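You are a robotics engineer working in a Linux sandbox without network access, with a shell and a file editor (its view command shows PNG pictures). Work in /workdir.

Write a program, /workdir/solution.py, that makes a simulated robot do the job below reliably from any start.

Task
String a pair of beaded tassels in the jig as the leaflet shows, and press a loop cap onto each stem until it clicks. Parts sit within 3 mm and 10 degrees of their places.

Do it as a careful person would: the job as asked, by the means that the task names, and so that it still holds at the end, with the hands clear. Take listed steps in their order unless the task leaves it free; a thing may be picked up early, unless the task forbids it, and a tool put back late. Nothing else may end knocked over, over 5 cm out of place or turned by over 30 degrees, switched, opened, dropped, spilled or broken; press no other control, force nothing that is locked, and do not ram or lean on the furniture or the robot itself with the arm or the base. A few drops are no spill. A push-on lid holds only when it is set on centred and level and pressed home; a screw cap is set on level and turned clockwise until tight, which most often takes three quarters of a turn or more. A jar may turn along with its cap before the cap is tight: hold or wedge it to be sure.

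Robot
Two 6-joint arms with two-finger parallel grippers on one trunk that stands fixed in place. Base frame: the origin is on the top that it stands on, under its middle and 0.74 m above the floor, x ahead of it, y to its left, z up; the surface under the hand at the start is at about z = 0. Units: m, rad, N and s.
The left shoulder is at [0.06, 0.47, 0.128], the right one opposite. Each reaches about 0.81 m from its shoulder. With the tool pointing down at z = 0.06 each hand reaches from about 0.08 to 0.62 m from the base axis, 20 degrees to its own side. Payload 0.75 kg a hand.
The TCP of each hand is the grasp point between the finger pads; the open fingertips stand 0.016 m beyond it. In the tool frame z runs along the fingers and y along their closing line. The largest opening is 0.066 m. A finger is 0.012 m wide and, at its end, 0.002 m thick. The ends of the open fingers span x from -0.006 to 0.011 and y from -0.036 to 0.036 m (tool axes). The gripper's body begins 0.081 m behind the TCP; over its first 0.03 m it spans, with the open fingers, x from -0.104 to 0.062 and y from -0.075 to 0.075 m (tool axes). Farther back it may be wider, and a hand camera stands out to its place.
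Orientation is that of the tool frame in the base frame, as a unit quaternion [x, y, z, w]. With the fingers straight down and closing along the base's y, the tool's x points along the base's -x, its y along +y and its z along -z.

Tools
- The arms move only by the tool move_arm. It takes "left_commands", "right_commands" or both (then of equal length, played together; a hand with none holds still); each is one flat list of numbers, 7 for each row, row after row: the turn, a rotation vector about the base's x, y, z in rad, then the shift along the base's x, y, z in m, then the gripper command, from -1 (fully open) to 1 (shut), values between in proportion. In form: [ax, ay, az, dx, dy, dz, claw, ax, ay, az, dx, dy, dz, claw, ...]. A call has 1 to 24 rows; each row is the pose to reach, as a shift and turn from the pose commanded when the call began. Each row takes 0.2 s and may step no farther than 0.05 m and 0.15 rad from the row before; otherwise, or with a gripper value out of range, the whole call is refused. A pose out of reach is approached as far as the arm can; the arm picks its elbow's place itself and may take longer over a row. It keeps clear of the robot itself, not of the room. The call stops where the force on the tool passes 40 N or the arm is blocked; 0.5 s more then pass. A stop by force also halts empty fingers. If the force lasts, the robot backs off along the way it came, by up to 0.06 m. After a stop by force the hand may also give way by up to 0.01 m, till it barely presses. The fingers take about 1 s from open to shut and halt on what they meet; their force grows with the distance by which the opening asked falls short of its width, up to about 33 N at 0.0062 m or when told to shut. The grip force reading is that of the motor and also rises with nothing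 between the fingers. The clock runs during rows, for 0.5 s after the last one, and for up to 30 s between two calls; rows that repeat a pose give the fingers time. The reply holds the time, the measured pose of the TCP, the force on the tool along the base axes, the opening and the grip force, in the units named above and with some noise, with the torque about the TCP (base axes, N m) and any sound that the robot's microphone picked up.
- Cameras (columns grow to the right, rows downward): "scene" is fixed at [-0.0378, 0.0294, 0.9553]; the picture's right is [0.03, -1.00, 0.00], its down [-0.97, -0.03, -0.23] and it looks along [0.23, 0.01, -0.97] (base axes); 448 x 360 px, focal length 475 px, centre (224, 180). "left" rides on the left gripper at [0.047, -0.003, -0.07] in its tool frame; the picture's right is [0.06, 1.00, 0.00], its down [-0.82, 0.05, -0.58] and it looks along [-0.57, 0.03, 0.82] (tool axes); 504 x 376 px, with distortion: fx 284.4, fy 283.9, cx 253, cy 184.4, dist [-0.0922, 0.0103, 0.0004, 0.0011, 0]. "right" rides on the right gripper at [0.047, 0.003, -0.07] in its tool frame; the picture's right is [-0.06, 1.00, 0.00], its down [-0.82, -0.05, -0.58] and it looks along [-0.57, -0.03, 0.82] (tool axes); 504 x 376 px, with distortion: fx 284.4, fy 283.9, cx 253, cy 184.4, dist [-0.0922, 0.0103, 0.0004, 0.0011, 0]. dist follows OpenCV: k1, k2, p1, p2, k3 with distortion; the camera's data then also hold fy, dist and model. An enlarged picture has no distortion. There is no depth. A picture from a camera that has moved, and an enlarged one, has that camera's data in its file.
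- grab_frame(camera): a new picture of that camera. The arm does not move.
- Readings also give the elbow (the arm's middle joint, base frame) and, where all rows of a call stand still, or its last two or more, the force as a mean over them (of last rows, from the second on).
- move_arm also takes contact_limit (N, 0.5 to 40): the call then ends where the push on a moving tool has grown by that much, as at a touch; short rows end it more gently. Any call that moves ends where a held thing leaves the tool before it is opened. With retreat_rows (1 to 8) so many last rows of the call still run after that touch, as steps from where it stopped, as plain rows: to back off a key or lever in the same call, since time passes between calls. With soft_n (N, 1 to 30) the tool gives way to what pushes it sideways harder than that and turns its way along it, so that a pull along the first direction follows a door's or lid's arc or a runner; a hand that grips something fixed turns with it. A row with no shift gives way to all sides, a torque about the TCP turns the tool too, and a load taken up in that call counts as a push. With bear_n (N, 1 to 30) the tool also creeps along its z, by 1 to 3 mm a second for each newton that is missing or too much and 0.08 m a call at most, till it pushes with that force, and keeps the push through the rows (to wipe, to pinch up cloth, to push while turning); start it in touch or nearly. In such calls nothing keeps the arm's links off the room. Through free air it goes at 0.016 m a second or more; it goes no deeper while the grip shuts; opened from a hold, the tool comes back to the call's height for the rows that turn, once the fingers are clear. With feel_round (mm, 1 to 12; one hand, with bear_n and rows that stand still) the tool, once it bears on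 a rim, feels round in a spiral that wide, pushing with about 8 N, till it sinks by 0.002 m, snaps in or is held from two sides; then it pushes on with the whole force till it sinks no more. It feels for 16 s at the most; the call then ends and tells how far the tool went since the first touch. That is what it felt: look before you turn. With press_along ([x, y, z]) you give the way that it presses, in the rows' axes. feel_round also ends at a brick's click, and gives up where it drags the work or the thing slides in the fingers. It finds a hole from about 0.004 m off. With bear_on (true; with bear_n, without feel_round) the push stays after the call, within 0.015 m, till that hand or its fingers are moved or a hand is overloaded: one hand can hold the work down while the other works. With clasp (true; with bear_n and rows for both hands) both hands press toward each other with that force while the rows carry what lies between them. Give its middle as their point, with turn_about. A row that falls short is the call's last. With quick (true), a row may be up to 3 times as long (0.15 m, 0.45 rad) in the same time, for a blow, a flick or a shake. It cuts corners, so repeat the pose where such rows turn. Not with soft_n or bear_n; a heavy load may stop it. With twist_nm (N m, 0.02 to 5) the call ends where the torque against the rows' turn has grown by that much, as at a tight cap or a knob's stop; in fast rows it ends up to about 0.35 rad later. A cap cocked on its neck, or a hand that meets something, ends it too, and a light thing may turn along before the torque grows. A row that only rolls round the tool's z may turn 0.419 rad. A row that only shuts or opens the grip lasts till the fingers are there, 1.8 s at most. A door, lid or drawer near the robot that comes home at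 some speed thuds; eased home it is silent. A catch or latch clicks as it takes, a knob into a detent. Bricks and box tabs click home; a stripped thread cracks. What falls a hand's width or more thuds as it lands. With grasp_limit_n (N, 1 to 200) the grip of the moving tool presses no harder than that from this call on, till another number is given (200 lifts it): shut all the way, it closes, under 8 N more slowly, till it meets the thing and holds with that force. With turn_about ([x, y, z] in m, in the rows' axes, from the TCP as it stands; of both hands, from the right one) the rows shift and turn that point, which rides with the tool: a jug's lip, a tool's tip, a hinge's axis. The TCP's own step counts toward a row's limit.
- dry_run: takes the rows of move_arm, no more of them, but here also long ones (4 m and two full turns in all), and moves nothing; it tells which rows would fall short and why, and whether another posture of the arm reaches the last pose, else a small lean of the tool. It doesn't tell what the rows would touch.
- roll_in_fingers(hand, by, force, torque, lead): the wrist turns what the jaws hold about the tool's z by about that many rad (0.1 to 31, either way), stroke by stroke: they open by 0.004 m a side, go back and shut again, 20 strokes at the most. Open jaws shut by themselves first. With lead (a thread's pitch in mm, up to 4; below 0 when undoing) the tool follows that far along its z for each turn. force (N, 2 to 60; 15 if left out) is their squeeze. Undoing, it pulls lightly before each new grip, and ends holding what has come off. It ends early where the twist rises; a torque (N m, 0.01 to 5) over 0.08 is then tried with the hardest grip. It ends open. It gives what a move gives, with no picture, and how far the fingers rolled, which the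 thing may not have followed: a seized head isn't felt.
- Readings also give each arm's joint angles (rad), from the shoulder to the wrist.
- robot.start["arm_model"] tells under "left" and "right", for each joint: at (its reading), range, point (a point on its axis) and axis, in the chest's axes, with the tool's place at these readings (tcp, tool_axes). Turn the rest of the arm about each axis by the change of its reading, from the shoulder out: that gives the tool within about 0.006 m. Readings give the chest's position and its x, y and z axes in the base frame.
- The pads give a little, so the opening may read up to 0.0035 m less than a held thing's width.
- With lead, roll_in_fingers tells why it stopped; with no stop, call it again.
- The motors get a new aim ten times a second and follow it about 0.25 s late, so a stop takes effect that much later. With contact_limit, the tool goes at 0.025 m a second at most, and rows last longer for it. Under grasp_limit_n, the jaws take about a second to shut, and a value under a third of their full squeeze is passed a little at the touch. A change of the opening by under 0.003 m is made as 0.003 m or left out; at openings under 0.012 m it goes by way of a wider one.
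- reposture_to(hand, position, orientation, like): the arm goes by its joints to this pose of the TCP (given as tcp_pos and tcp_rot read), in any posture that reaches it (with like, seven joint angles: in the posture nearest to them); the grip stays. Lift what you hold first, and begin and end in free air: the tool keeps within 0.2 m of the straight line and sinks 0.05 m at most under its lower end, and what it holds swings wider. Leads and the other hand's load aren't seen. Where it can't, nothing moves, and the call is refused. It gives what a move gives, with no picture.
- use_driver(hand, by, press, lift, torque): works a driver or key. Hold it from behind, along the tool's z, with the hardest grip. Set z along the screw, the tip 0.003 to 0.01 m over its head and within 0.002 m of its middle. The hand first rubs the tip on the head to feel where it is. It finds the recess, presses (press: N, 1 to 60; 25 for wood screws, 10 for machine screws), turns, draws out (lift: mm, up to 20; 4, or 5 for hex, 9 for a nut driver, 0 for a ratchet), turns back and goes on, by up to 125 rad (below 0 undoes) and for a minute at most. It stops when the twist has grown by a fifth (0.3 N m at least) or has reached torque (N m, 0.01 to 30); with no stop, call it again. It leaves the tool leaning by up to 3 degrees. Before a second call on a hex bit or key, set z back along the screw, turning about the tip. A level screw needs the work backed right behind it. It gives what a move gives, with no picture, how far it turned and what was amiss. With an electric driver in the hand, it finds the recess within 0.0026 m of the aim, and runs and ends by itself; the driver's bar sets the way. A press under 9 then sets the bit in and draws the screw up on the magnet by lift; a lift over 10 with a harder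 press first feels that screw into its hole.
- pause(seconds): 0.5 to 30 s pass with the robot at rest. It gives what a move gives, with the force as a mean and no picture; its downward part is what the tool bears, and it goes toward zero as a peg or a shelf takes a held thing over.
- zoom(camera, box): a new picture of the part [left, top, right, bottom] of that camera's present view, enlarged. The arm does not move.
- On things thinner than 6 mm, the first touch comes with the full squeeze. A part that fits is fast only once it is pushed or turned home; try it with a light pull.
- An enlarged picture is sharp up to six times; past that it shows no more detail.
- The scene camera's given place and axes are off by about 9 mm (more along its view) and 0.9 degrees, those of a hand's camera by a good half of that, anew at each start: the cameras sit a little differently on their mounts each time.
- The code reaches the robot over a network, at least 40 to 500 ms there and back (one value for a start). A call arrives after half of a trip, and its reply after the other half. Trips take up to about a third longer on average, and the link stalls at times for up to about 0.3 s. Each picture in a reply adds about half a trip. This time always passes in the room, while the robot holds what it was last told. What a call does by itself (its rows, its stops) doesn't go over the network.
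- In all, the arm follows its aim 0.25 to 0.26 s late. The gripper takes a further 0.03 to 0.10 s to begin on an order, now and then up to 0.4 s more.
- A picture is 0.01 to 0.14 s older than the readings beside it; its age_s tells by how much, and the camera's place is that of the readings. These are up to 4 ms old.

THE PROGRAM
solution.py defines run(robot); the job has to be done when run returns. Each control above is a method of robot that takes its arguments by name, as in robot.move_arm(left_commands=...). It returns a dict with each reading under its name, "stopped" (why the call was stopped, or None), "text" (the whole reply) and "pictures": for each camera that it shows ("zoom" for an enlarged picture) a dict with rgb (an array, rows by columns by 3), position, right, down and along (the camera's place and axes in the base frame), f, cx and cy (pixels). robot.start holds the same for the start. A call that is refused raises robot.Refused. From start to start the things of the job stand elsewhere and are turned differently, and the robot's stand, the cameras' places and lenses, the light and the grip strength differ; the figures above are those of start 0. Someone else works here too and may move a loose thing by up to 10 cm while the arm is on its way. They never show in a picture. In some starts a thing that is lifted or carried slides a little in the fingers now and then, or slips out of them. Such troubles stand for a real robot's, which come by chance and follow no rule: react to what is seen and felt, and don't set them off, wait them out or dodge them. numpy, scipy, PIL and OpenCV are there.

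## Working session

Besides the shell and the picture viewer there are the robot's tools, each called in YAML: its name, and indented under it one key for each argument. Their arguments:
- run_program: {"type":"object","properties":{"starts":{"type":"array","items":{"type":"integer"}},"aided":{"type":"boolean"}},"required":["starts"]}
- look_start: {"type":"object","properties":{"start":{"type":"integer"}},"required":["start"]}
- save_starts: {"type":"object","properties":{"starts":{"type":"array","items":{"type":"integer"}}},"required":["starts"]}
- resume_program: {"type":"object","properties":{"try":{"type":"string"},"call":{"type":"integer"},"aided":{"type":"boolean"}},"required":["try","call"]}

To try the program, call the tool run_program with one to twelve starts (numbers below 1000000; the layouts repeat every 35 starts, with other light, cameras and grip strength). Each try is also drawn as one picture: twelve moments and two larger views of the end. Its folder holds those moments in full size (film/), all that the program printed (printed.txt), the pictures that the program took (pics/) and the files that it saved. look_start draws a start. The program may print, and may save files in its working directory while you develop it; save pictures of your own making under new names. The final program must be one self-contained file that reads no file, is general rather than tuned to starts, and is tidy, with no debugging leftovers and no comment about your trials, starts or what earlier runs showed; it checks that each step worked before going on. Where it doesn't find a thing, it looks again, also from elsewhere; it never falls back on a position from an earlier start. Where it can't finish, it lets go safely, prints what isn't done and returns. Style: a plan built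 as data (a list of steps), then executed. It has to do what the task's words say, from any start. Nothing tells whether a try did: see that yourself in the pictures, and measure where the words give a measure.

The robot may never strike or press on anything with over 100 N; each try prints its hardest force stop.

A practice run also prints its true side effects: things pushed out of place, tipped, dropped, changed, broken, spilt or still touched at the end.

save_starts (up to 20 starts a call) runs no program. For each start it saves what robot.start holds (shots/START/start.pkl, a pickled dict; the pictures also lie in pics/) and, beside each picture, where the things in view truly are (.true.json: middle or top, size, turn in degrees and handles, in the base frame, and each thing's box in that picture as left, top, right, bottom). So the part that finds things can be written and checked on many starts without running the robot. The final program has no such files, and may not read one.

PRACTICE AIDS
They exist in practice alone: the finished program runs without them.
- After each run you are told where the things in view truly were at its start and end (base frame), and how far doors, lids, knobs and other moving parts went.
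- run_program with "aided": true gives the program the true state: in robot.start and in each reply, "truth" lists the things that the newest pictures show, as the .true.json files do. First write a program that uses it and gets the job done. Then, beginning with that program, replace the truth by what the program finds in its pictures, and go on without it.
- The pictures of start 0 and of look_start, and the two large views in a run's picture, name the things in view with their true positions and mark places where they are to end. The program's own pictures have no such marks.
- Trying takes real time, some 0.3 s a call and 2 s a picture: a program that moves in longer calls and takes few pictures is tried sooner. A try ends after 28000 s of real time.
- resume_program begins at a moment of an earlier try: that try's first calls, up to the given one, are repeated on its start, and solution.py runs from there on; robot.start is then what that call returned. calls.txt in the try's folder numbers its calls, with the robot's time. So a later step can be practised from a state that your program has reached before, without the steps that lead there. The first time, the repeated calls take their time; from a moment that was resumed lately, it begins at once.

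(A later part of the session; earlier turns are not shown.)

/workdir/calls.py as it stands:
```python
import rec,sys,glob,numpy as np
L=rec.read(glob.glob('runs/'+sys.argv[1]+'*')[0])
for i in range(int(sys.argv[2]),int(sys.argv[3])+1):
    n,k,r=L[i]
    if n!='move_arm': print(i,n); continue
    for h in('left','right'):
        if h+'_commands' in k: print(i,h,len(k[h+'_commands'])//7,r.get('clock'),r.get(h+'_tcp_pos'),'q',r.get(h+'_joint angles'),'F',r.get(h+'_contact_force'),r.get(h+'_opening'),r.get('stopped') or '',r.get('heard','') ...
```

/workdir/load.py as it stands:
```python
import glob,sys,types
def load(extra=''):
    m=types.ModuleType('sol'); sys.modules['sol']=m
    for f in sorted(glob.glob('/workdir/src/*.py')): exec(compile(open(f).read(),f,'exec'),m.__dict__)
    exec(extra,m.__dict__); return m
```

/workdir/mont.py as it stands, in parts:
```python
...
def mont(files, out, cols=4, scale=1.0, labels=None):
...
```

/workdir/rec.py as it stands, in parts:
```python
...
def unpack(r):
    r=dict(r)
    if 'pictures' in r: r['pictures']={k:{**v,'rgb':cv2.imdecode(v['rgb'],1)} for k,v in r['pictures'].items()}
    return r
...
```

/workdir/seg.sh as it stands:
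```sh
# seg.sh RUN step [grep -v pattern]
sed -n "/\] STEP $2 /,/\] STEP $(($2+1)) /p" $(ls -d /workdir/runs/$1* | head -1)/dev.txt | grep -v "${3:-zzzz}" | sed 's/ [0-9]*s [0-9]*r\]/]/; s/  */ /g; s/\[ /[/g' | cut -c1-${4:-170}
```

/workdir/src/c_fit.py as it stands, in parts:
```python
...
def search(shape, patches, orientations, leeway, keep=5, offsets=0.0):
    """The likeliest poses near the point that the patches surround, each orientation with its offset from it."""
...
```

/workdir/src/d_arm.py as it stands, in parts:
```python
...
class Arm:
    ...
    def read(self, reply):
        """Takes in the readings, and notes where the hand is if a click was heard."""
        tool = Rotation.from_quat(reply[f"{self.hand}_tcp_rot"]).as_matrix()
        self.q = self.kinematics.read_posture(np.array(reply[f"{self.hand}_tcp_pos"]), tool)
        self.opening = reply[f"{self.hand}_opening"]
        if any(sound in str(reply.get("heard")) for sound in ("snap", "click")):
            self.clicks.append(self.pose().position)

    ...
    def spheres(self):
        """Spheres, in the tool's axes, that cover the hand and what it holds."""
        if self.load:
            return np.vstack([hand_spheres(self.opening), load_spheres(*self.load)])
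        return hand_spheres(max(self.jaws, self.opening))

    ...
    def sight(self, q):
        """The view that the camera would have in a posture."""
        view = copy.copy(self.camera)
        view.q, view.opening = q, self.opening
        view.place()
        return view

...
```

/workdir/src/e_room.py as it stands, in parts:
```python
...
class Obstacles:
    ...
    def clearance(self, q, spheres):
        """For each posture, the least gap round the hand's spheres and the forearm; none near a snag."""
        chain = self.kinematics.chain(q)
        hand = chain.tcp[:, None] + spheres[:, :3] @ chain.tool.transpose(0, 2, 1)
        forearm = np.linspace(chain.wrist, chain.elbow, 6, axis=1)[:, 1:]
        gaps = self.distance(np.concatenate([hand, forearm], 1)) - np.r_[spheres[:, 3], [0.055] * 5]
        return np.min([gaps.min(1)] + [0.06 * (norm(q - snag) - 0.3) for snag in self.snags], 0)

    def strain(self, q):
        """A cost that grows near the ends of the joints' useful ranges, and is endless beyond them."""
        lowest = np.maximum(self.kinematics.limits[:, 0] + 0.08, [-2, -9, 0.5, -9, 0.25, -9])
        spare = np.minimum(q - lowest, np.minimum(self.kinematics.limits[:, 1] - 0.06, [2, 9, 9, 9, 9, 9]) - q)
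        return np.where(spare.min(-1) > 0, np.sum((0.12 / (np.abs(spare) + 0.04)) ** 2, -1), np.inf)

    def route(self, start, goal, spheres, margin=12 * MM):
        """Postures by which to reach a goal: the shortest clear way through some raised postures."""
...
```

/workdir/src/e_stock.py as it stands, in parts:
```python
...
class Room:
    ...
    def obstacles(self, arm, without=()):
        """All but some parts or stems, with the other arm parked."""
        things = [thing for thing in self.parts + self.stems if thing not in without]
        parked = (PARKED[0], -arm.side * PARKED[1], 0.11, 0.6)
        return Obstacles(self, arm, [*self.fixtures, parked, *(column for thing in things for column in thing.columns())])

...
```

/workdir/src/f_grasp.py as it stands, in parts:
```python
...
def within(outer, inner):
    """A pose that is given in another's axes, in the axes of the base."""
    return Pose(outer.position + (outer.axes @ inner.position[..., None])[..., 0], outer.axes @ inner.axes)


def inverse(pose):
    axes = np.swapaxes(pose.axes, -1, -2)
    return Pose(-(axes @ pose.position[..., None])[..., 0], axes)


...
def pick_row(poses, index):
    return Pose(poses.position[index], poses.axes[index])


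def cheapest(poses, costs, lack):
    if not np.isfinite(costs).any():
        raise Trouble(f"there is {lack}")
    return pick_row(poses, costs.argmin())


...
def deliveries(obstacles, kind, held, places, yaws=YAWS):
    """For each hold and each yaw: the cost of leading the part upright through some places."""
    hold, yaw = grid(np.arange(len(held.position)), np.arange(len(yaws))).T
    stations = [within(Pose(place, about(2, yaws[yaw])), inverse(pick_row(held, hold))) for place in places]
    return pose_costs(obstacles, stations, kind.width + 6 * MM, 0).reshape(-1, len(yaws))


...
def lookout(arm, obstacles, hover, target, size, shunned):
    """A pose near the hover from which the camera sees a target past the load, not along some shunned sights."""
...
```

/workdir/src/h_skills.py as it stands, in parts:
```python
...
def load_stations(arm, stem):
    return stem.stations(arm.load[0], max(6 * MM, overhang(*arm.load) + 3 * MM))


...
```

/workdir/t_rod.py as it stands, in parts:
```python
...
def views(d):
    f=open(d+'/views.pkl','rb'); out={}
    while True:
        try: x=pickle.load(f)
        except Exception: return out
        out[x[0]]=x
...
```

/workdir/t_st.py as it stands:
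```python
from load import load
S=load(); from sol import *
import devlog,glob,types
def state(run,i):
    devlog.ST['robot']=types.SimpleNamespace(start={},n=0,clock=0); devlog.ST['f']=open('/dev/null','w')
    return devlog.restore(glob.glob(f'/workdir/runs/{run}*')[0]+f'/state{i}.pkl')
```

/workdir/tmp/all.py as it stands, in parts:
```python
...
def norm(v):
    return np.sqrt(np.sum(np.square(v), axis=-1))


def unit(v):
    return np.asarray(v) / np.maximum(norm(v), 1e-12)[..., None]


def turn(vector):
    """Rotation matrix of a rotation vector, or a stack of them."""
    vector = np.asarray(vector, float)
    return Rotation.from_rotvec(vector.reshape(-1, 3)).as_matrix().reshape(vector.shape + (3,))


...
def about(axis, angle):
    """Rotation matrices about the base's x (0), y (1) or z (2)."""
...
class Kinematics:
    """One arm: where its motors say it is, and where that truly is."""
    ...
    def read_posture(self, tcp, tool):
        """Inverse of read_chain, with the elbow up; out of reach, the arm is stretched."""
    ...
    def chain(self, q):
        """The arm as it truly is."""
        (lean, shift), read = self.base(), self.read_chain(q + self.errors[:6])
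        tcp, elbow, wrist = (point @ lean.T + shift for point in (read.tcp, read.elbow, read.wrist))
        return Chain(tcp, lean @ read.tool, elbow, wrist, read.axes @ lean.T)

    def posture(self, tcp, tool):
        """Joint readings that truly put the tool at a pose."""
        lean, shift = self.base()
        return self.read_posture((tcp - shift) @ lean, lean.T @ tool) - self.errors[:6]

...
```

```bash
cd /workdir && F='pick\|examine\|grasp\|shut\|target'; sh seg.sh 021_start58 1 "$F" 110; sh seg.sh 021_start58 8 "$F" 110;  sh seg.sh 021_start60 8 "$F" 110; sh seg.sh 021_start62 11 "$F" 110
```

```text
[65] STEP 1 set the tassel in place 1
[74] held tassel #10 0.35 at [-5.7 0.2 94.7] moved [-2.2 -0.3 0. ] turned 1 pitch 6 roll -0 
[78] crossing [292.7 8.7 40.1] [0.3]
[80] held tassel #13 0.34 at [-5.6 -0.1 94.5] moved [0.1 -0.3 -0.2] turned 0 pitch 6 roll -0 
[86] hover miss [-1. -0.1 -0.7] F [6.8, 14.1, 3.8] op 1.3 
[87] down miss [-1. 0.2 -0.7] F [6.9, 17.4, 3.8] op 1.3 
[88] held tassel #14 0.39 at [-6.7 -0.2 95.1] moved [-1.1 -0.1 0.6] turned 0 pitch 6 roll 0 
[89] down miss [-0.3 -0.1 -2. ] F [8.2, 18.4, 2.6] op 1.3 
[90] down miss [-1.1 -0.6 -1.8] F [3.0, 8.5, 8.0] op 1.3 
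[91] held tassel #15 0.36 at [-8.3 0.1 95.5] moved [-1.6 0.3 0.4] turned 2 pitch 8 roll -0 
[93] held tassel #16 0.40 at [-5.4 -0.5 93.1] moved [3. -0.6 -2.5] turned 3 pitch 5 roll 0 
[97] crossing [292.5 8.7 40.3] [0.2]
[99] held tassel #19 0.32 at [-6.2 -0.2 92.5] moved [-0.8 0.3 -0.6] turned 2 pitch 7 roll -0 
[102] hover miss [0. -0.3 -0.8] F [8.7, 19.7, 3.6] op 1.3 
[103] down miss [-1.6 0.6 -0.2] F [8.1, 18.8, 3.2] op 1.3 
[104] held tassel #20 0.37 at [-6.1 -0.1 92. ] moved [0. 0.1 -0.5] turned 0 pitch 7 roll -0 
[105] down miss [-1.6 -0.1 0.5] F [7.3, 18.8, 3.1] op 1.3 
[106] down miss [-1.5 -0.9 0.7] F [-0.8, 0.0, 2.2] op 1.3 
[107] held tassel #21 0.35 at [-7.8 0.1 93.5] moved [-1.7 0.1 1.5] turned 1 pitch 8 roll -0 
[109] held tassel #22 0.42 at [-5.8 -0.5 92.4] moved [2. -0.5 -1.1] turned 2 pitch 6 roll 0 
[113] crossing [292.6 8.6 40.8] [0.4]
[115] held tassel #25 0.36 at [-6.3 -0.4 91.8] moved [-0.5 0.1 -0.6] turned 1 pitch 8 roll -0 
[120] hover miss [-0.3 -0.4 1. ] F [-0.5, -2.2, 0.4] op 1.3 
[121] down miss [-1.3 -0.2 -0.6] F [5.9, 15.2, 2.1] op 1.3 
[122] held tassel #26 0.36 at [-6.5 -0.6 91.3] moved [-0.2 -0.2 -0.5] turned 0 pitch 8 roll 0 
[123] down miss [-1.2 -0.3 -0.1] F [5.9, 15.4, 2.9] op 1.3 
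[124] down miss [-0.9 0. 1.2] F [6.5, 17.7, 4.0] op 1.3 
[125] held tassel #27 0.35 at [-7.4 -0.6 90.3] moved [-0.9 -0. -1. ] turned 2 pitch 10 roll 0 
[128] done [('pink', 1, 1, 96, 0)]
[128] STEP 2 set the bell cap in place 1
[270] STEP 8 set the drum bead in place 0
[280] held drum bead #79 0.67 at [3. 0.3 10.8] moved [-1.5 0.2 -0.5] turned 1 pitch 5 roll 1 
[284] crossing [210.4 66.9 177. ] [0.1]
[286] held drum bead #82 0.70 at [2.7 0.3 11.2] moved [-0.3 0.1 0.4] turned 1 pitch 5 roll 1 
[292] hover miss [-0.3 -0.2 0.3] F [-2.1, 8.5, -2.8] op 18.9 
[293] down miss [0.5 -1.9 7.7] F [2.8, -5.7, 16.4] op 18.9 
[295] held drum bead #83 0.69 at [2.7 0.3 11.1] moved [-0. 0. -0.1] turned 0 pitch 6 roll 0 
[299] crossing [210.4 67. 177.4] [0.2]
[301] held drum bead #86 0.71 at [2.7 0.3 11.3] moved [-0. -0. 0.1] turned 0 pitch 6 roll 1 
[302] hover miss [0.3 -0.1 -0.3] F [3.0, -4.1, 5.0] op 18.9 
[303] down miss [-0.5 -1. 7.6] F [3.7, -11.0, 14.8] op 18.9 
[305] held drum bead #87 0.68 at [2.8 0.4 11. ] moved [0.1 0.1 -0.3] turned 1 pitch 5 roll -0 
[309] crossing [210.7 67.1 177.4] [0.]
[311] held drum bead #90 0.67 at [2.8 0.3 11.1] moved [-0. -0.1 0.1] turned 1 pitch 5 roll 1 
[314] hover miss [-0.2 0.2 -0.9] F [6.5, -15.3, 4.9] op 18.9 
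[315] down miss [-0.1 0.2 7.8] F [5.4, -11.1, 10.1] op 18.9 
[317] held drum bead #91 0.67 at [2.8 0.3 11.1] moved [0. 0. -0.] turned 0 pitch 5 roll 0 
[321] crossing [210.5 67. 177.3] [0.]
[323] held drum bead #94 0.68 at [2.9 0.3 10.9] moved [0.2 -0. -0.2] turned 0 pitch 5 roll 0 
[328] hover miss [-0.5 0.2 -0. ] F [-2.6, 8.3, -1.6] op 18.9 
[329] down miss [0.7 -0. -0.3] F [1.7, -2.7, 4.1] op 18.9 
[330] held drum bead #95 0.69 at [2.8 0.4 11. ] moved [-0.1 0.1 0.1] turned 0 pitch 5 roll 0 
[331] down miss [0. -0. 1.] F [0.8, -2.6, 5.5] op 18.9 
[332] down miss [-0.3 1. 0.2] F [0.2, -0.8, 4.7] op 18.9 
[333] held drum bead #96 0.65 at [2.9 0.3 11. ] moved [0. -0.1 0. ] turned 1 pitch 5 roll 1 
[336] done [('silk', 0, 0, 104, 0), ('drum', 0, -1, 135, 0), ('stone', 0, 0, 120, 0)]
[336] STEP 9 set the drum bead in place 1
[261] STEP 8 set the drum bead in place 0
[269] held drum bead #68 0.65 at [1.3 0. 10.4] moved [-2.8 -0.7 0.7] turned 1 pitch 5 roll 1 
[273] crossing [287.8 34.5 177.2] [0.1]
[275] held drum bead #71 0.60 at [1.4 0.3 10.2] moved [0.1 0.2 -0.3] turned 1 pitch 5 roll -0 
[281] hover miss [0.8 -1.4 1. ] F [-7.7, 13.6, -6.9] op 18.7 
[282] down miss [-0. 0.2 7.6] F [7.1, -14.5, 9.5] op 18.7 
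[284] held drum bead #72 0.60 at [1.4 0.3 10.1] moved [0. 0. -0.] turned 0 pitch 5 roll -0 
[288] crossing [287.8 34.6 177.3] [0.]
[290] held drum bead #75 0.61 at [1.4 0.3 10. ] moved [0.1 0. -0.1] turned 0 pitch 5 roll -0 
[294] hover miss [0.1 -0.4 1.2] F [4.1, -9.3, 4.5] op 18.7 
[295] down miss [0.9 -1.2 7.4] F [6.3, -13.6, 10.4] op 18.7 
[297] held drum bead #76 0.60 at [1.4 0.3 10.1] moved [-0. 0. 0.] turned 0 pitch 5 roll -0 
[301] crossing [287.7 34.7 177. ] [0.1]
[303] held drum bead #79 0.61 at [1.4 0.3 10.1] moved [-0. -0. 0.] turned 0 pitch 5 roll -0 
[306] hover miss [-0.1 0.2 -0. ] F [-6.7, 12.4, -4.7] op 18.7 
[307] down miss [0.6 -0.8 7.8] F [7.1, -14.1, 10.1] op 18.7 
[309] held drum bead #80 0.59 at [1.4 0.2 10.1] moved [-0. -0.1 0. ] turned 1 pitch 5 roll 0 
[313] crossing [287.6 34.5 176.7] [0.2]
[315] held drum bead #83 0.59 at [1.4 0.2 10.1] moved [-0. -0. 0.] turned 0 pitch 5 roll 0 
[319] hover miss [0.3 0.3 0.4] F [2.0, -3.1, 3.7] op 18.7 
[320] down miss [-1. 0.6 0.4] F [7.9, -16.9, 4.6] op 18.7 
[321] held drum bead #84 0.60 at [1.4 0.2 10.1] moved [0. -0. -0.] turned 0 pitch 5 roll 0 
[322] down miss [-1. 1.2 -1.8] F [8.2, -17.2, 3.7] op 18.7 
[323] down miss [-1. 1.5 -1.4] F [1.3, -2.2, 4.1] op 18.7 
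[324] held drum bead #85 0.60 at [1.5 0.2 10. ] moved [0.1 0. -0.1] turned 0 pitch 5 roll 0 
[327] done [('silk', 0, -2, 104, 0), ('drum', 0, -2, 135, 0), ('stone', 1, -1, 120, 0)]
[327] STEP 9 set the drum bead in place 1
[400] STEP 11 set the stone spacer in place 0
[412] held stone spacer #107 0.64 at [4.6 0.4 13.4] moved [1.5 0. 0.7] turned 3 pitch 27 roll -1 
[416] crossing [251. 99.5 177.3] [0.1]
[418] held stone spacer #110 0.52 at [4.8 0.4 13.5] moved [0.1 0. 0.1] turned 1 pitch 26 roll -2 
[420] hover miss [-0.3 -0. 0.7] F [1.6, -11.7, 2.7] op 16.8 
[421] down miss [3.7 -2.6 9.4] F [0.3, -4.0, 15.4] op 16.8 
[423] held stone spacer #111 0.53 at [4.5 0.4 14. ] moved [-0.2 0. 0.5] turned 1 pitch 26 roll -2 
[427] crossing [251.2 99.8 177.7] [0.1]
[429] held stone spacer #114 0.54 at [4.8 0.4 13.6] moved [0.2 -0. -0.4] turned 0 pitch 26 roll -2 
[431] hover miss [-0.4 0.1 0.7] F [0.4, 0.4, 2.4] op 16.8 
[432] down miss [2.2 -1.9 8.8] F [0.1, -3.3, 13.9] op 16.8 
[434] held stone spacer #115 0.58 at [4.9 0.4 13.2] moved [0.1 -0. -0.4] turned 2 pitch 24 roll -2 
[438] crossing [251.3 99.7 178. ] [0.2]
[440] held stone spacer #118 0.56 at [5.3 0.3 12.7] moved [0.4 -0. -0.5] turned 2 pitch 23 roll -1 
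[442] hover miss [0.2 0.1 -0. ] F [-1.3, 2.9, -2.5] op 16.8 
[443] down miss [0.4 -0.4 -0.1] F [1.0, -0.9, 4.5] op 16.8 
[444] held stone spacer #119 0.61 at [5.4 0.3 12.6] moved [0.1 0. -0.1] turned 1 pitch 23 roll -2 
[445] down miss [-0.8 0.2 0.7] F [1.3, -0.8, 4.2] op 16.8 
[446] down miss [-0.6 0. -0.9] F [0.1, -1.5, 3.7] op 16.8 
[447] held stone spacer #120 0.58 at [6. 0.3 11.9] moved [0.5 -0. -0.7] turned 3 pitch 20 roll -2 
[450] done [('stone', 0, 1, 120, 0), ('drum', 0, 0, 135, 180), ('stone', 0, 1, 151, 0)]
[450] STEP 12 set the pearl in place 0
```

```bash
cd /workdir && python3 - <<'P'
import t_rod,json
V=t_rod.views('runs/021_start58')
x=V[82]; print(x[1],x[2]); 
for t in x[6]: print(t)
P
```

```text
held drum bead
{'name': 'tassel jig', 'centre': [0.248, 0.037, 0.021], 'size': [0.17, 0.07, 0.042], 'yaw': 146.0, 'tilt': 0, 'foot_top_z': [0.0, 0.042]}
{'name': 'pink tassel', 'centre': [0.207, 0.065, 0.096], 'size': [0.026, 0.026, 0.164], 'yaw': 65.0, 'tilt': 0, 'foot_top_z': [0.014, 0.178]}
{'name': 'brass bell cap', 'centre': [0.207, 0.064, 0.084], 'size': [0.025, 0.025, 0.016], 'yaw': 65.0, 'tilt': 0, 'foot_top_z': [0.076, 0.092]}
{'name': 'pink silk ball', 'centre': [0.207, 0.065, 0.104], 'size': [0.026, 0.026, 0.023], 'yaw': 72.0, 'tilt': 0, 'foot_top_z': [0.092, 0.115]}
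{'name': 'green drum bead', 'centre': [0.207, 0.068, 0.199], 'size': [0.02, 0.02, 0.022], 'yaw': 50.0, 'tilt': 1, 'foot_top_z': [0.187, 0.21]}
{'name': 'stone spacer', 'centre': [0.208, 0.065, 0.12], 'size': [0.018, 0.018, 0.009], 'yaw': -16.0, 'tilt': 0, 'foot_top_z': [0.115, 0.124]}
{'name': 'pearl bead', 'centre': [0.173, 0.289, 0.015], 'size': [0.017, 0.017, 0.014], 'yaw': 123.0, 'tilt': 0, 'foot_top_z': [0.008, 0.022]}
{'name': 'pink tassel', 'centre': [0.29, 0.009, 0.096], 'size': [0.026, 0.026, 0.164], 'yaw': 135.0, 'tilt': 0, 'foot_top_z': [0.014, 0.178]}
{'name': 'brass bell cap', 'centre': [0.29, 0.008, 0.084], 'size': [0.025, 0.025, 0.016], 'yaw': -82.0, 'tilt': 0, 'foot_top_z': [0.076, 0.092]}
{'name': 'pink silk ball', 'centre': [0.29, 0.009, 0.104], 'size': [0.026, 0.026, 0.023], 'yaw': 10.0, 'tilt': 0, 'foot_top_z': [0.092, 0.115]}
{'name': 'stone spacer', 'centre': [0.289, 0.009, 0.12], 'size': [0.018, 0.018, 0.009], 'yaw': -153.0, 'tilt': 0, 'foot_top_z': [0.115, 0.124]}
{'name': 'green drum bead', 'centre': [0.317, -0.13, 0.019], 'size': [0.02, 0.02, 0.022], 'yaw': 44.0, 'tilt': 0, 'foot_top_z': [0.008, 0.03]}
{'name': 'stone spacer', 'centre': [0.321, -0.088, 0.009], 'size': [0.018, 0.018, 0.009], 'yaw': -146.0, 'tilt': 46, 'foot_top_z': [-0.003, 0.021]}
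{'name': 'pearl bead', 'centre': [0.33, -0.178, 0.015], 'size': [0.017, 0.017, 0.014], 'yaw': 127.0, 'tilt': 0, 'foot_top_z': [0.008, 0.022]}
{'name': 'brass loop cap', 'centre': [0.184, 0.162, 0.01], 'size': [0.013, 0.013, 0.024], 'yaw': -95.0, 'tilt': 74, 'foot_top_z': [0.0, 0.019]}
{'name': 'brass loop cap', 'centre': [0.241, -0.158, 0.015], 'size': [0.013, 0.013, 0.024], 'yaw': -91.0, 'tilt': 90, 'foot_top_z': [0.007, 0.022]}
```

```bash
cd /workdir && cat > t_err.py <<'P'
from t_rod import *
np.set_printoptions(precision=1,suppress=True)
rows=[]
for d in sorted(sum((glob.glob(f'runs/{a}*') for a in sys.argv[1:]),[])):
    V=views(d); step=-1; L=open(d+'/dev.txt').read().splitlines()
    for i,l in enumerate(L):
        m=re.search(r'\] STEP (\d+)',l)
        if m: step=int(m[1])
        m=re.search(r'crossing \[(.*?)\]',l)
        if m: tip=np.array(m[1].split(),float)
        if '] hover' in l and 'held' in L[i-1] and step>=2 and 'down' in L[i+1]:
            n=int(re.search(r'#(\d+)',L[i-1])[1]); _,tag,nm,f,v,g,T,_=V[n]
            tcp,tool=v.kinematics.chain(v.q)[:2]; mine=(tcp+tool@f[0])*1e3
            C=np.array([t['centre'] for t in T])*1e3
            k=[j for j in range(len(T)) if C[j,2]>180 and norm((C[j]-mine)[:2])<12]
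            st=[j for j in range(len(T)) if C[j,2]<170 and norm((C[j]-tip)[:2])<9 and 'jig' not in T[j]['name']]
            if not k or not st: continue
            e=(C[k[0]]-mine)[:2]-(C[st].mean(0)-tip)[:2]
            miss=np.array(re.search(r'miss \[(.*?)\]',L[i+1])[1].split(),float); hm=np.array(re.search(r'miss \[(.*?)\]',l)[1].split(),float)
            sh=v.kinematics.shoulder; r=unit((mine/1e3-sh)[:2]); t=np.array([-r[1],r[0]])
            rows.append((d[9:],step,nm,miss[2]>5.3,e@r,e@t,tip[2]-178,mine[2]-C[k[0],2],v.q[2],hm[:2]@r,hm[:2]@t,miss[:2]@r,miss[:2]@t,e@tool[:2,0],e@tool[:2,1]))
A=np.array([r[3:] for r in rows],float); ok=A[:,0]==0
print(len(A),'fail',(~ok).sum()); print('mean ok',A[ok].mean(0),'\nsd ok',A[ok].std(0))
for r in rows:
    if r[3] or np.hypot(r[4],r[5])>1.8: print(*r[:4],np.array(r[4:]))
print('elbow',np.histogram(A[:,5],[0,.6,.7,.8,.9,1,1.2,1.5,3])[0],np.histogram(A[~ok,5],[0,.6,.7,.8,.9,1,1.2,1.5,3])[0])
P
python3 t_err.py 021 019
```

```text
159 fail 16
mean ok [ 0.   0.  -0.  -0.2 -0.6  1.2  0.  -0.  -0.1 -0.   0.   0. ] 
sd ok [0.  0.5 0.5 0.6 1.6 0.4 0.4 0.4 0.7 0.5 0.5 0.5]
start12 4 silk ball True [ 0.2  0.3  0.5  1.7  0.7  1.6 -0.7 -1.2  1.1  0.3  0.3]
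start12 12 pearl False [ 0.7  2.   0.7  0.2  0.8 -0.4 -0.4  0.7  0.9  0.2  2.1]
start17 3 bell cap True [ 0.6 -0.8  0.  -0.1  0.9 -0.  -0.3 -1.8  0.7  0.9 -0.5]
start17 11 stone spacer True [ 0.2 -0.1  0.1  0.4  0.9  0.5  0.1 -0.8 -0.  -0.2  0.1]
start17 13 pearl True [-0.1 -0.6 -0.1 -0.1  1.3  0.3  0.2  2.2 -0.1  0.4  0.6]
start51 7 stone spacer True [ 0.2  0.6  0.  -0.1  0.7  0.3  0.5 -1.5  0.3 -0.2  0.6]
start58 8 drum bead True [-0.5  0.8 -1.  -1.9  1.3  0.1 -0.4  2.  -0.2  0.9  0.3]
start58 8 drum bead True [-0.5  0.2 -0.6 -1.4  1.3  0.2  0.2  0.8 -0.8  0.5 -0.1]
start58 8 drum bead True [-0.8  1.  -0.6 -1.7  1.2 -0.3 -0.1 -0.2 -0.   1.2  0.3]
start60 8 drum bead True [ 0.4  0.6 -0.8 -1.6  1.   1.6  0.  -0.2  0.1  0.7 -0. ]
start60 8 drum bead True [ 0.9  0.9 -0.7 -1.5  1.   0.4 -0.1  1.5  0.2  1.2  0.2]
start60 8 drum bead True [ 0.6  1.  -1.  -1.6  1.  -0.2  0.   1.   0.1  1.1 -0.1]
start60 11 stone spacer True [-1.  -0.7 -1.5 -2.1  1.2 -0.3  0.5  2.2  0.1  0.9  0.7]
start61 4 silk ball True [ 0.4 -0.8  0.1  0.   1.7  0.2  0.5  3.7  1.5 -0.2  0.8]
start61 9 drum bead True [ 0.5  0.5  0.  -0.7  0.8  1.6  0.6 -1.4  0.3 -0.1 -0.8]
start62 11 stone spacer True [ 0.3 -0.5 -0.7 -0.5  1.7 -0.1 -0.3  4.   2.1 -0.2  0.6]
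start62 11 stone spacer True [ 0.1 -0.3 -0.3 -0.3  1.7 -0.3 -0.3  2.7  1.1 -0.1  0.2]
elbow [ 2 11 14 31 11 15 45 30] [0 1 1 3 0 4 4 3]
```

```bash
cd /workdir && cat >> t_err.py <<'P'
print('       radial tang tipz myz-truez  ex ey')
for key in (2,0):
    for k in sorted({r[key] for r in rows}):
        B=np.array([r[3:] for r in rows if r[key]==k],float); print(k.ljust(13),len(B),int(B[:,0].sum()),B[:,[1,2,3,4,10,11]].mean(0),B[:,[1,2,3,4,10,11]].std(0))
P
python3 t_err.py 021 019 | tail -20
```

```text
start62 11 stone spacer True [ 0.1 -0.3 -0.3 -0.3  1.7 -0.3 -0.3  2.7  1.1 -0.1  0.2]
elbow [ 2 11 14 31 11 15 45 30] [0 1 1 3 0 4 4 3]
       radial tang tipz myz-truez  ex ey
bell cap      25 1 [ 0.  -0.3 -0.1  0.1  0.3 -0.1] [0.5 0.5 0.5 0.7 0.5 0.4]
drum bead     28 7 [ 0.   0.3 -0.4 -1.   0.3  0. ] [0.5 0.6 0.5 0.7 0.5 0.4]
loop cap      13 0 [ 0.2 -0.2 -0.5 -4.8  0.   0.1] [0.6 0.6 0.6 0.8 0.4 0.5]
pearl         20 1 [-0.1  0.1 -0.2 -0.3  0.   0.1] [0.4 0.6 0.7 0.8 0.3 0.6]
silk ball     25 2 [ 0.1 -0.  -0.1  0.4 -0.2 -0. ] [0.4 0.5 0.6 0.7 0.5 0.5]
stone spacer  48 5 [-0.1 -0.  -0.2 -0.2 -0.1  0.2] [0.5 0.5 0.7 0.9 0.5 0.4]
start12       14 1 [-0.2  0.1  0.1 -0.1 -0.2  0.2] [0.4 0.7 0.5 1.6 0.5 0.6]
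start17       16 3 [-0.   0.  -0.1 -0.3  0.  -0. ] [0.4 0.5 0.2 1.2 0.5 0.4]
start21       14 0 [-0.  -0.1  0.2 -0.3  0.1  0.1] [0.4 0.4 0.8 2.  0.3 0.4]
start50       13 0 [-0.  -0.1  0.2 -0.1 -0.   0.1] [0.5 0.6 1.1 2.  0.6 0.4]
start51       8 1 [ 0.4  0.1 -0.2 -0.3  0.1 -0.1] [0.4 0.4 0.6 0.8 0.3 0.5]
start58       17 3 [-0.3  0.2 -0.4 -1.   0.3  0. ] [0.4 0.4 0.4 1.3 0.5 0.4]
start6        19 0 [ 0.1 -0.1 -0.4 -0.6  0.   0.1] [0.5 0.5 0.6 1.3 0.4 0.5]
start60       17 4 [ 0.   0.1 -0.8 -1.1  0.3  0. ] [0.6 0.6 0.4 1.1 0.6 0.4]
start61       13 2 [ 0.3  0.1 -0.4 -1.1 -0.2 -0.1] [0.4 0.7 0.4 1.7 0.5 0.6]
start62       15 2 [ 0.2 -0.1 -0.3 -0.5 -0.   0.2] [0.4 0.6 0.3 1.3 0.5 0.5]
start66       13 0 [-0.1 -0.3 -0.4 -0.7  0.2  0.1] [0.5 0.5 0.4 1.5 0.5 0.4]
```

```bash
cd /workdir && cat > tmp/t3.py <<'P'
from load import load
S=load(); from sol import *
import rec
np.set_printoptions(precision=3,suppress=True,linewidth=200)
for run in ('021_start51','021_start61','021_start62','021_start58','021_start66'):
    L=rec.read('runs/'+run); st=rec.unpack(L[0][2])
    for h in HANDS:
        K=Kinematics(st,h); p=np.array(st[h+'_tcp_pos']); R=Rotation.from_quat(st[h+'_tcp_rot']).as_matrix(); D=[]
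        reach=norm(K.upper_arm)+K.forearm
        for i,(n,k,r) in enumerate(L):
            if h+'_commands' not in k or 'refused' in r: continue
            rows=np.reshape(k[h+'_commands'],(-1,7)); p=p+rows[-1,3:6]; R=turn(rows[-1,:3])@R
            pm=np.array(r[h+'_tcp_pos']); Rm=Rotation.from_quat(r[h+'_tcp_rot']).as_matrix()
            w=p-R[:,2]*K.hand-K.shoulder; wm=pm-Rm[:,2]*K.hand-K.shoulder
            if h+' hand out of reach' in r['text']:
                print(run,h,i,'aim margin',round((reach-norm(w))*1e3,1),'q',K.read_posture(p,R),'measured margin',round((reach-norm(wm))*1e3,1)); break
            D.append([reach-norm(w),reach-norm(wm),*(p-pm)])
        D=np.array(D)*1e3; m=D[:,0]<40
        print(run,h,'reach',round(reach,4),'crook',round(np.arctan2(K.upper_arm[0],K.upper_arm[2]),3),'min margin',D[:,:2].min(0).round(1),'aim-measured margin',(D[m,0]-D[m,1]).mean().round(1),(D[m,0]-D[m,1]).std().round(1),'mean off',D[:,2:].mean(0).round(1))
P
PYTHONPATH=.:$PYTHONPATH python3 tmp/t3.py 2>/dev/null; sh seg.sh 021_start62 5 | head -16
```

```text
021_start51 left 296 aim margin -2.2 q [1.002 0.965 0.196 0.215 1.886 2.522] measured margin 0.3
021_start51 left reach 0.6059 crook 0.196 min margin [4.6 0.7] aim-measured margin 2.3 1.3 mean off [ 1.  -1.2  1.3]
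021_start51 right reach 0.6058 crook 0.196 min margin [14.  10.9] aim-measured margin 0.7 2.3 mean off [0.8 1.1 0.5]
021_start61 left reach 0.6059 crook 0.196 min margin [34.  35.4] aim-measured margin -1.9 0.5 mean off [ 0.7 -1.6 -0.6]
021_start61 right 310 aim margin 2.4 q [-1.234  0.819  0.374  0.198  1.864  2.192] measured margin 0.5
021_start61 right reach 0.6059 crook 0.196 min margin [13.   6.3] aim-measured margin 2.5 3.4 mean off [ 1.1  1.3 -0.1]
021_start62 left reach 0.6059 crook 0.196 min margin [52.8 53.8] aim-measured margin nan nan mean off [ 0.8 -1.6  0.2]
021_start62 right 312 aim margin -10.1 q [-1.217  0.971  0.196 -0.236  1.831 -2.457] measured margin 0.3
021_start62 right reach 0.6059 crook 0.196 min margin [2.7 0.1] aim-measured margin 2.2 1.5 mean off [ 0.8  2.  -0.6]
021_start58 left reach 0.6059 crook 0.196 min margin [50.9 50.7] aim-measured margin nan nan mean off [ 0.7 -1.   1. ]
021_start58 right reach 0.6058 crook 0.196 min margin [ 5.4 -0.1] aim-measured margin 2.7 3.2 mean off [0.9 1.8 1. ]
021_start66 left reach 0.606 crook 0.196 min margin [79.1 78.6] aim-measured margin nan nan mean off [ 1.  -1.6 -1.3]
021_start66 right reach 0.6059 crook 0.196 min margin [10.4  8. ] aim-measured margin 2.0 2.1 mean off [ 1.   1.6 -3.1]
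[169] STEP 5 set the silk ball in place 1
[169] pick silk ball [192. -173.6 17. ] known False right direct True cost 1.7
[172] examine silk ball #42 0.74 at [192.7 -173.2 19.4] moved [0.7 0.4 2.4] tilt 0 [('silk', -3, 3, 1, 0)] {'tasse': -3, 'silk ': 48} 1 pink
[172] pick silk ball [192.7 -173.2 19.4] known True right direct True cost 1.4
[175] grasp miss [0.5 0.1 0.2] cost 1.4 jaws 37 tilt 20 pitch 20 spot [4. 0. 10.5]
[176] shut opening 24.3 force 31.2 
[178] held silk ball #43 0.62 at [3.1 -0.1 11.4] moved [-0.5 0.1 -0.2] turned 1 pitch 20 roll -1 
[181] target rod #44 0.70 at [151.6 96.8 178. ] moved [0.2 0.1 0. ] tilt 0 plain
[181] TROUBLE there is no clear way
[190] put down silk ball [200.2 -0.4 13.5]
[190] pick silk ball [200.2 -0.4 13.5] known False right direct True cost 1.1
[192] examine silk ball #45 0.76 at [200.5 -0.2 11. ] moved [0.3 0.2 -2.5] tilt 0 [('silk', -1, 4, 1, 0)] {'silk ': 51} 1 pink
[192] pick silk ball [200.5 -0.2 11. ] known True right direct True cost 1.4
[195] grasp miss [-0.1 0.4 -0.2] cost 1.4 jaws 37 tilt 20 pitch 20 spot [4. 0. 10.5]
[196] shut opening 24.5 force 30.8 
[198] held silk ball #46 0.70 at [3. -0.4 11.7] moved [-0. 1. -0.2] turned 0 pitch 20 roll 0 
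```

```bash
cd /workdir && cat > tmp/t4.py <<'P'
from t_st import *
import t_rod,time
np.set_printoptions(precision=2,suppress=True)
run,step,n,stem='021_start62',5,43,1
room=state(run,step); V=t_rod.views(glob.glob(f'runs/{run}*')[0])
_,tag,nm,f,v,g,_,_=V[n]; st=room.stems[stem]
arm=next(a for a in room.arms if np.allclose(a.kinematics.shoulder,v.kinematics.shoulder))
kind=KINDS[nm]; arm.load=kind,Pose(*f[:2]); arm.opening=v.opening; arm.q=v.q
places=load_stations(arm,st); held=arm.load[1]
tools = within(Pose(places[0], about(2, YAWS)), inverse(held))
costs = deliveries(room.obstacles(arm, [st]), kind, pick_row(held, None), places)[0]; print(costs)
costs += 0.15 * np.sum(np.square(arm.kinematics.posture(*tools) - arm.q), 1)
hover = cheapest(tools, costs, "x"); place=st.tip
sights=[s.socket + UP * 30 * MM - place for s in room.stems if s.strung]; size=8.2*MM
O=room.obstacles(arm); print('hover',arm.kinematics.posture(*hover),O.clearance(arm.kinematics.posture(*hover)[None],arm.spheres())*1e3)
for k in range(4):
    p=lookout(arm,O,hover,place,size,sights); q=arm.kinematics.posture(*p); w=arm.sight(q); sights.append(place-w.position)
    if k==1: arm.q=V[44][4].q
    print((p.position-hover.position)*1e3,q,O.clearance(np.array([arm.q,q]),arm.spheres())*1e3,O.strain(np.array([arm.q,q])), O.clearance(np.linspace(arm.q,q,9),arm.spheres())*1e3)
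    try: print(len(O.route(arm.q,q,arm.spheres())))
    except Trouble as t: print(t)
    arm.q=q
P
PYTHONPATH=.:$PYTHONPATH python3 tmp/t4.py; sh seg.sh 021_start66 2 | head -14;  sh seg.sh 021_start60 15; sh seg.sh 021_start50 16 | head -16
```

```text
[1.07  inf  inf  inf  inf  inf  inf  inf  inf  inf  inf  inf  inf  inf  inf  inf  inf  inf  inf  inf  inf  inf 0.47 0.32]
hover [-1.33  0.63  0.77 -0.19  1.48 -2.5 ] [1.3]
[ 50. -10.   5.] [-1.23  0.67  0.68 -0.21  1.55 -2.42] [12.35 37.15] [0.08 0.44] [12.35 35.32 46.54 41.6  49.08 53.93 43.22 36.38 37.15]
1
[-20.  30. -25.] [-1.38  0.77  0.61 -0.17  1.5  -2.55] [29.59 11.69] [0.94 0.88] [29.59 19.64  9.72  0.21 -3.73 -2.88  2.77 10.98 11.69]
[93] STEP 2 set the bell cap in place 1
[93] pick bell cap [233.8 -271.5 10.2] known False right direct True cost 3.2
[95] examine bell cap #17 0.58 at [234.3 -271.1 12.8] moved [0.5 0.4 2.6] tilt 29 [('bell', 1, 3, 0, 29)] {'bell ': 31, 'loop ': 0} 1 brass
[95] pick bell cap [234.3 -271.1 12.8] known False right direct True cost 2.4
[97] examine bell cap #18 0.58 at [234.1 -270.5 13. ] moved [-0.2 0.6 0.2] tilt 28 [('bell', 1, 2, 0, 29)] {'bell ': 61, 'loop ': -5} 2 brass
[97] pick bell cap [234.1 -270.5 13. ] known True right direct True cost 5.3
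[99] examine bell cap #19 0.56 at [234.4 -271.4 12.9] moved [0.3 -0.9 -0.1] tilt 29 [('bell', 1, 3, 0, 29)] {'bell ': 32} 3 brass
[99] pick bell cap [234.4 -271.4 12.9] known True right direct True cost 2.5
[103] grasp miss [-0.3 0.2 1.2] cost 2.5 jaws 36 tilt 14 pitch 15 spot [4.8 0. 7.6]
[104] shut opening 0.0 force 21.2 
[106] pick bell cap [234.4 -271.4 12.9] known False right direct True cost 2.0
[108] examine bell cap #20 0.19 at [235.5 -265.5 13.2] moved [1. 6. 0.3] tilt 92 [] {'bell ': -4} 1 plain
[149] stock jig [190.4 55.4 39.9] yaw 59 off [-0.6 -2.6 0. ] silk (310,253)1.0 silk (188,-81)1.0 bell (254,309)1.0 bell (261,-296)1.0 spare(253,197)1.0 stone(182,-187)1.0
[149] pick bell cap [261.5 -295.8 5.3] known False right direct True cost 15.1
[497] STEP 15 turn the loop and press the cap home 1
[498] target loop cap #140 0.61 at [224.9 -46.2 177. ] moved [0.4 -0.4 -0. ] tilt 0 loop 37 brass
[501] target loop cap #141 0.68 at [223.7 -44.9 177.2] moved [-1.2 1.3 0.2] tilt 0 loop 36 brass
[504] shut opening 0.9 force 27.5 
[505] hover miss [0.8 0.5 1.8] F [0.5, 1.9, 1.1] op 0.9 
[506] down miss [0.9 -0.3 0.1] F [3.1, 7.9, 18.4] op 0.9 snap
[510] target loop cap #142 0.66 at [222.9 -45.4 177. ] moved [-1.6 0.4 0. ] tilt 1 loop 46 brass
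[512] target loop cap #143 0.63 at [223. -45.2 177.1] moved [0.1 0.2 0.1] tilt 0 loop 49 brass
[518] shut opening 0.9 force 27.0 
[519] hover miss [-0.6 0.7 1.6] F [1.2, 1.1, 1.1] op 0.9 
[522] target loop cap #144 0.66 at [223.4 -44.5 177.1] moved [-1. 1.3 0.1] tilt 0 loop 49 brass
[522] STEP 16 set the loop cap on 0
[470] STEP 16 set the loop cap on 0
[511] stock jig [249.8 100.6 40. ] yaw 38 off [0.8 -1.4 0. ] spare(303,248)1.0 spare(308,-78)0.8 bell (208,371)0.6 stone(303,180)0.3 stone(330,127)0.3
[511] pick loop cap [206.2 374.7 10.9] known False left direct True cost 0.8
[513] examine loop cap #137 0.69 at [206.8 374.3 5.5] moved [0.6 -0.4 -5.5] tilt 94 [('loop', -4, -5, 2, 90)] {'bell ': 9, 'loop ': 37} 1 brass
[513] pick loop cap [206.7 374.3 5.7] known False left direct True cost 12.0
[515] examine loop cap #138 0.71 at [206.2 373. 5.4] moved [-0.5 -1.3 -0.3] tilt 90 [('loop', -3, -3, 2, 90)] {'bell ': 1, 'loop ': 81} 2 brass
[515] pick loop cap [206.2 373. 5.4] known True left direct True cost 10.6
[517] examine loop cap #139 0.60 at [205.8 373.5 6.2] moved [-0.5 0.5 0.8] tilt 89 [('loop', -3, -4, 1, 90)] {'loop ': 39} 3 brass
[517] pick loop cap [205.8 373.5 6.2] known True left direct True cost 6.3
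[518] TROUBLE a move was halted (left hand out of reach, approached as far as the arm can: row 1 (row 1: the arm would meet the robot's body; short by 0.006 m and 0.017 r
[521] pick loop cap [205.8 373.5 6.2] known True left direct True cost 9.9
[523] examine loop cap #140 0.76 at [205.5 372.9 5.4] moved [-0.3 -0.6 -0.8] tilt 92 [('loop', -3, -3, 2, 90)] {'loop ': 33} 3 brass
[523] pick loop cap [205.5 372.9 5.4] known True left direct True cost 12.3
[526] examine loop cap #141 0.72 at [206.6 375.1 5. ] moved [1.1 2.2 -0.4] tilt 91 [('loop', -4, -5, 2, 90)] {'loop ': 44} 3 brass
[526] pick loop cap [206.6 375.1 5. ] known True left direct True cost 12.8
[529] grasp miss [-0.1 0. -0.8] cost 12.8 jaws 19 tilt 9 pitch 100 spot [2. 0. 13.]Traceback (most recent call last):
  File "/workdir/tmp/t4.py", line 20, in <module>
    try: print(len(O.route(arm.q,q,arm.spheres())))
                   ~~~~~~~^^^^^^^^^^^^^^^^^^^^^^^
  File "/workdir/src/e_room.py", line 85, in route
    return self.route(start, goal, spheres, margin / 2)
           ~~~~~~~~~~^^^^^^^^^^^^^^^^^^^^^^^^^^^^^^^^^^
  File "/workdir/src/e_room.py", line 85, in route
    return self.route(start, goal, spheres, margin / 2)
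           ~~~~~~~~~~^^^^^^^^^^^^^^^^^^^^^^^^^^^^^^^^^^
  File "/workdir/src/e_room.py", line 86, in route
    raise Trouble("there is no clear way")
sol.Trouble: there is no clear way
```

```bash
cd /workdir && cat > t_moved.py <<'P'
"""things that turned up in a new place on the table"""
import rec,glob,sys,numpy as np
for d in sorted(sum((glob.glob(f'runs/{a}*') for a in sys.argv[1:]),[])):
    L=rec.read(d); seen={}; steps=[]
    for i,(n,k,r) in enumerate(L):
        for t in r.get('truth',[]) if n in('start','zoom','grab_frame') else []:
            if 'centre' not in t: continue
            c=np.array(t['centre']); old=seen.setdefault(t['name'],[])
            if c[2]>0.032 and 'tassel' not in t['name'] or 'pink tassel'==t['name'] and c[2]>0.093: continue
            if all(np.linalg.norm((c-o)[:2])>0.008 for o in old):
                if i>40: print(d[5:],i,t['name'],c,'tilt',t.get('tilt'),'nearest earlier',min([round(np.linalg.norm(c-o)*1e3) for o in old],default=None))
                old.append(c)
P
python3 t_moved.py 018 019 021
```

```text
018_start1 42 bead board [0.253 0.255 0.008] tilt 0 nearest earlier None
018_start1 49 brass loop cap [0.195 0.148 0.007] tilt 90 nearest earlier 36
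018_start1 53 tassel leaflet [ 0.476 -0.016  0.133] tilt 0 nearest earlier None
018_start1 68 bead board [ 0.253 -0.175  0.008] tilt 0 nearest earlier 430
018_start1 76 red drum bead [ 0.253 -0.119  0.019] tilt 0 nearest earlier None
018_start1 543 pink scarf [0.345 0.508 0.018] tilt None nearest earlier None
019_start12 89 pink tassel [ 0.357 -0.105  0.082] tilt 0 nearest earlier 176
019_start6 83 pink tassel [ 0.381 -0.215  0.082] tilt 0 nearest earlier 74
019_start6 326 green drum bead [0.205 0.345 0.031] tilt 90 nearest earlier 26
019_start6 340 green drum bead [0.318 0.146 0.01 ] tilt 90 nearest earlier 230
019_start6 384 tassel jig [0.268 0.014 0.028] tilt 8 nearest earlier 13
021_start51 57 pink tassel [0.411 0.298 0.082] tilt 0 nearest earlier 64
021_start51 334 green drum bead [0.255 0.481 0.011] tilt 0 nearest earlier 203
021_start61 319 green drum bead [ 0.361 -0.106  0.011] tilt 0 nearest earlier 130
021_start62 192 pink silk ball [0.204 0.003 0.012] tilt 0 nearest earlier 174
021_start62 325 green drum bead [0.244 0.004 0.011] tilt 0 nearest earlier 184
021_start62 371 stone spacer [0.203 0.001 0.005] tilt 0 nearest earlier 117
021_start66 108 brass bell cap [ 0.264 -0.292  0.008] tilt 0 nearest earlier 39
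021_start66 108 green drum bead [ 0.311 -0.159  0.019] tilt 0 nearest earlier 10
021_start66 233 stone spacer [ 0.184 -0.184  0.013] tilt 0 nearest earlier 8
```

```bash
cd /workdir && python3 calls.py 021_start66 98 108 | cut -c1-160; python3 - <<'P'
import rec,numpy as np
L=rec.read('runs/021_start66'); last={}
for i,(n,k,r) in enumerate(L[:240]):
    if n in('start','zoom','grab_frame'):
        for t in r.get('truth',[]):
            if 'centre' in t and t['centre'][1]<-0.05 and t['centre'][2]<0.03:
                key=(t['name'],round(t['centre'][0]/0.1)); v=(tuple(t['centre']),t.get('yaw'),t.get('tilt'))
                if key not in last or np.linalg.norm(np.subtract(last[key][0],v[0]))>0.002: print(i,t['name'],v)
                last[key]=v
P
python3 - <<'P'
import glob; from mont import mont
mont([glob.glob(f'/workdir/runs/021_start66/d{n:03d}_*.jpg')[0] for n in range(17,24)],'/workdir/tmp/m.png',7)
P
```

```text
98 right 11 164.2 [0.2433, -0.2642, 0.0609] q [0.618, -0.218, 0.0, 2.464, 0.476, 0.735, -0.97] F [6.1, 4.1, -2.2] 0.0361    | clock: 164.2
99 zoom
100 right 9 167.3 [0.2343, -0.2605, 0.0406] q [0.737, -0.169, 0.0, 2.473, 0.314, 0.661, -0.951] F [-0.3, -0.8, 4.0] 0.0361    | clock: 167.3
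101 right 5 168.9 [0.2358, -0.2619, 0.0243] q [0.728, -0.122, 0.0, 2.501, 0.353, 0.588, -1.011] F [-0.9, -0.6, 9.2] 0.0358    | clock: 168.9
102 right 3 170.1 [0.2359, -0.2616, 0.024] q [0.733, -0.122, 0.0, 2.501, 0.344, 0.583, -0.997] F [-6.6, -9.5, 15.2] 0.0358    | clock: 170.1
103 right 2 171.1 [0.2361, -0.2614, 0.024] q [0.733, -0.122, 0.0, 2.501, 0.344, 0.583, -0.995] F [-7.4, -9.4, 16.5] 0.0358    | clock: 171.1
104 right 1 172.6 [0.2359, -0.2602, 0.0214] q [0.744, -0.112, 0.0, 2.499, 0.333, 0.571, -0.976] F [-2.8, -3.0, 2.5] 0.0    | clock: 172.6
105 right 1 174.0 [0.2364, -0.2607, 0.0207] q [0.74, -0.106, 0.0, 2.499, 0.335, 0.571, -0.984] F [-4.8, -2.6, 1.1] 0.036    | clock: 174.0
106 right 4 175.4 [0.2375, -0.2589, 0.0517] q [0.745, -0.195, 0.0, 2.452, 0.274, 0.695, -0.902] F [-0.5, -0.5, -8.0] 0.036    | clock: 175.4
107 right 24 181.3 [0.2351, -0.2682, 0.0517] q [0.749, -0.223, 0.0, 2.475, 0.227, 0.695, 2.276] F [0.9, 1.0, 5.7] 0.036    | clock: 181.3
108 zoom
0 brass bell cap ((0.236, -0.266, 0.013), 80.0, 29)
0 pink silk ball ((0.189, -0.078, 0.012), -81.0, 0)
0 stone spacer ((0.176, -0.186, 0.013), 174.0, 0)
0 green drum bead ((0.304, -0.166, 0.019), 65.0, 0)
0 stone spacer ((0.307, -0.087, 0.009), -37.0, 47)
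0 pearl bead ((0.179, -0.277, 0.008), 42.0, 134)
0 brass loop cap ((0.228, -0.077, 0.007), 84.0, 90)
108 brass bell cap ((0.264, -0.292, 0.008), 52.0, 0)
108 stone spacer ((0.183, -0.183, 0.013), 175.0, 0)
108 green drum bead ((0.311, -0.159, 0.019), 66.0, 0)
108 stone spacer ((0.308, -0.08, 0.009), 1.0, 90)
```

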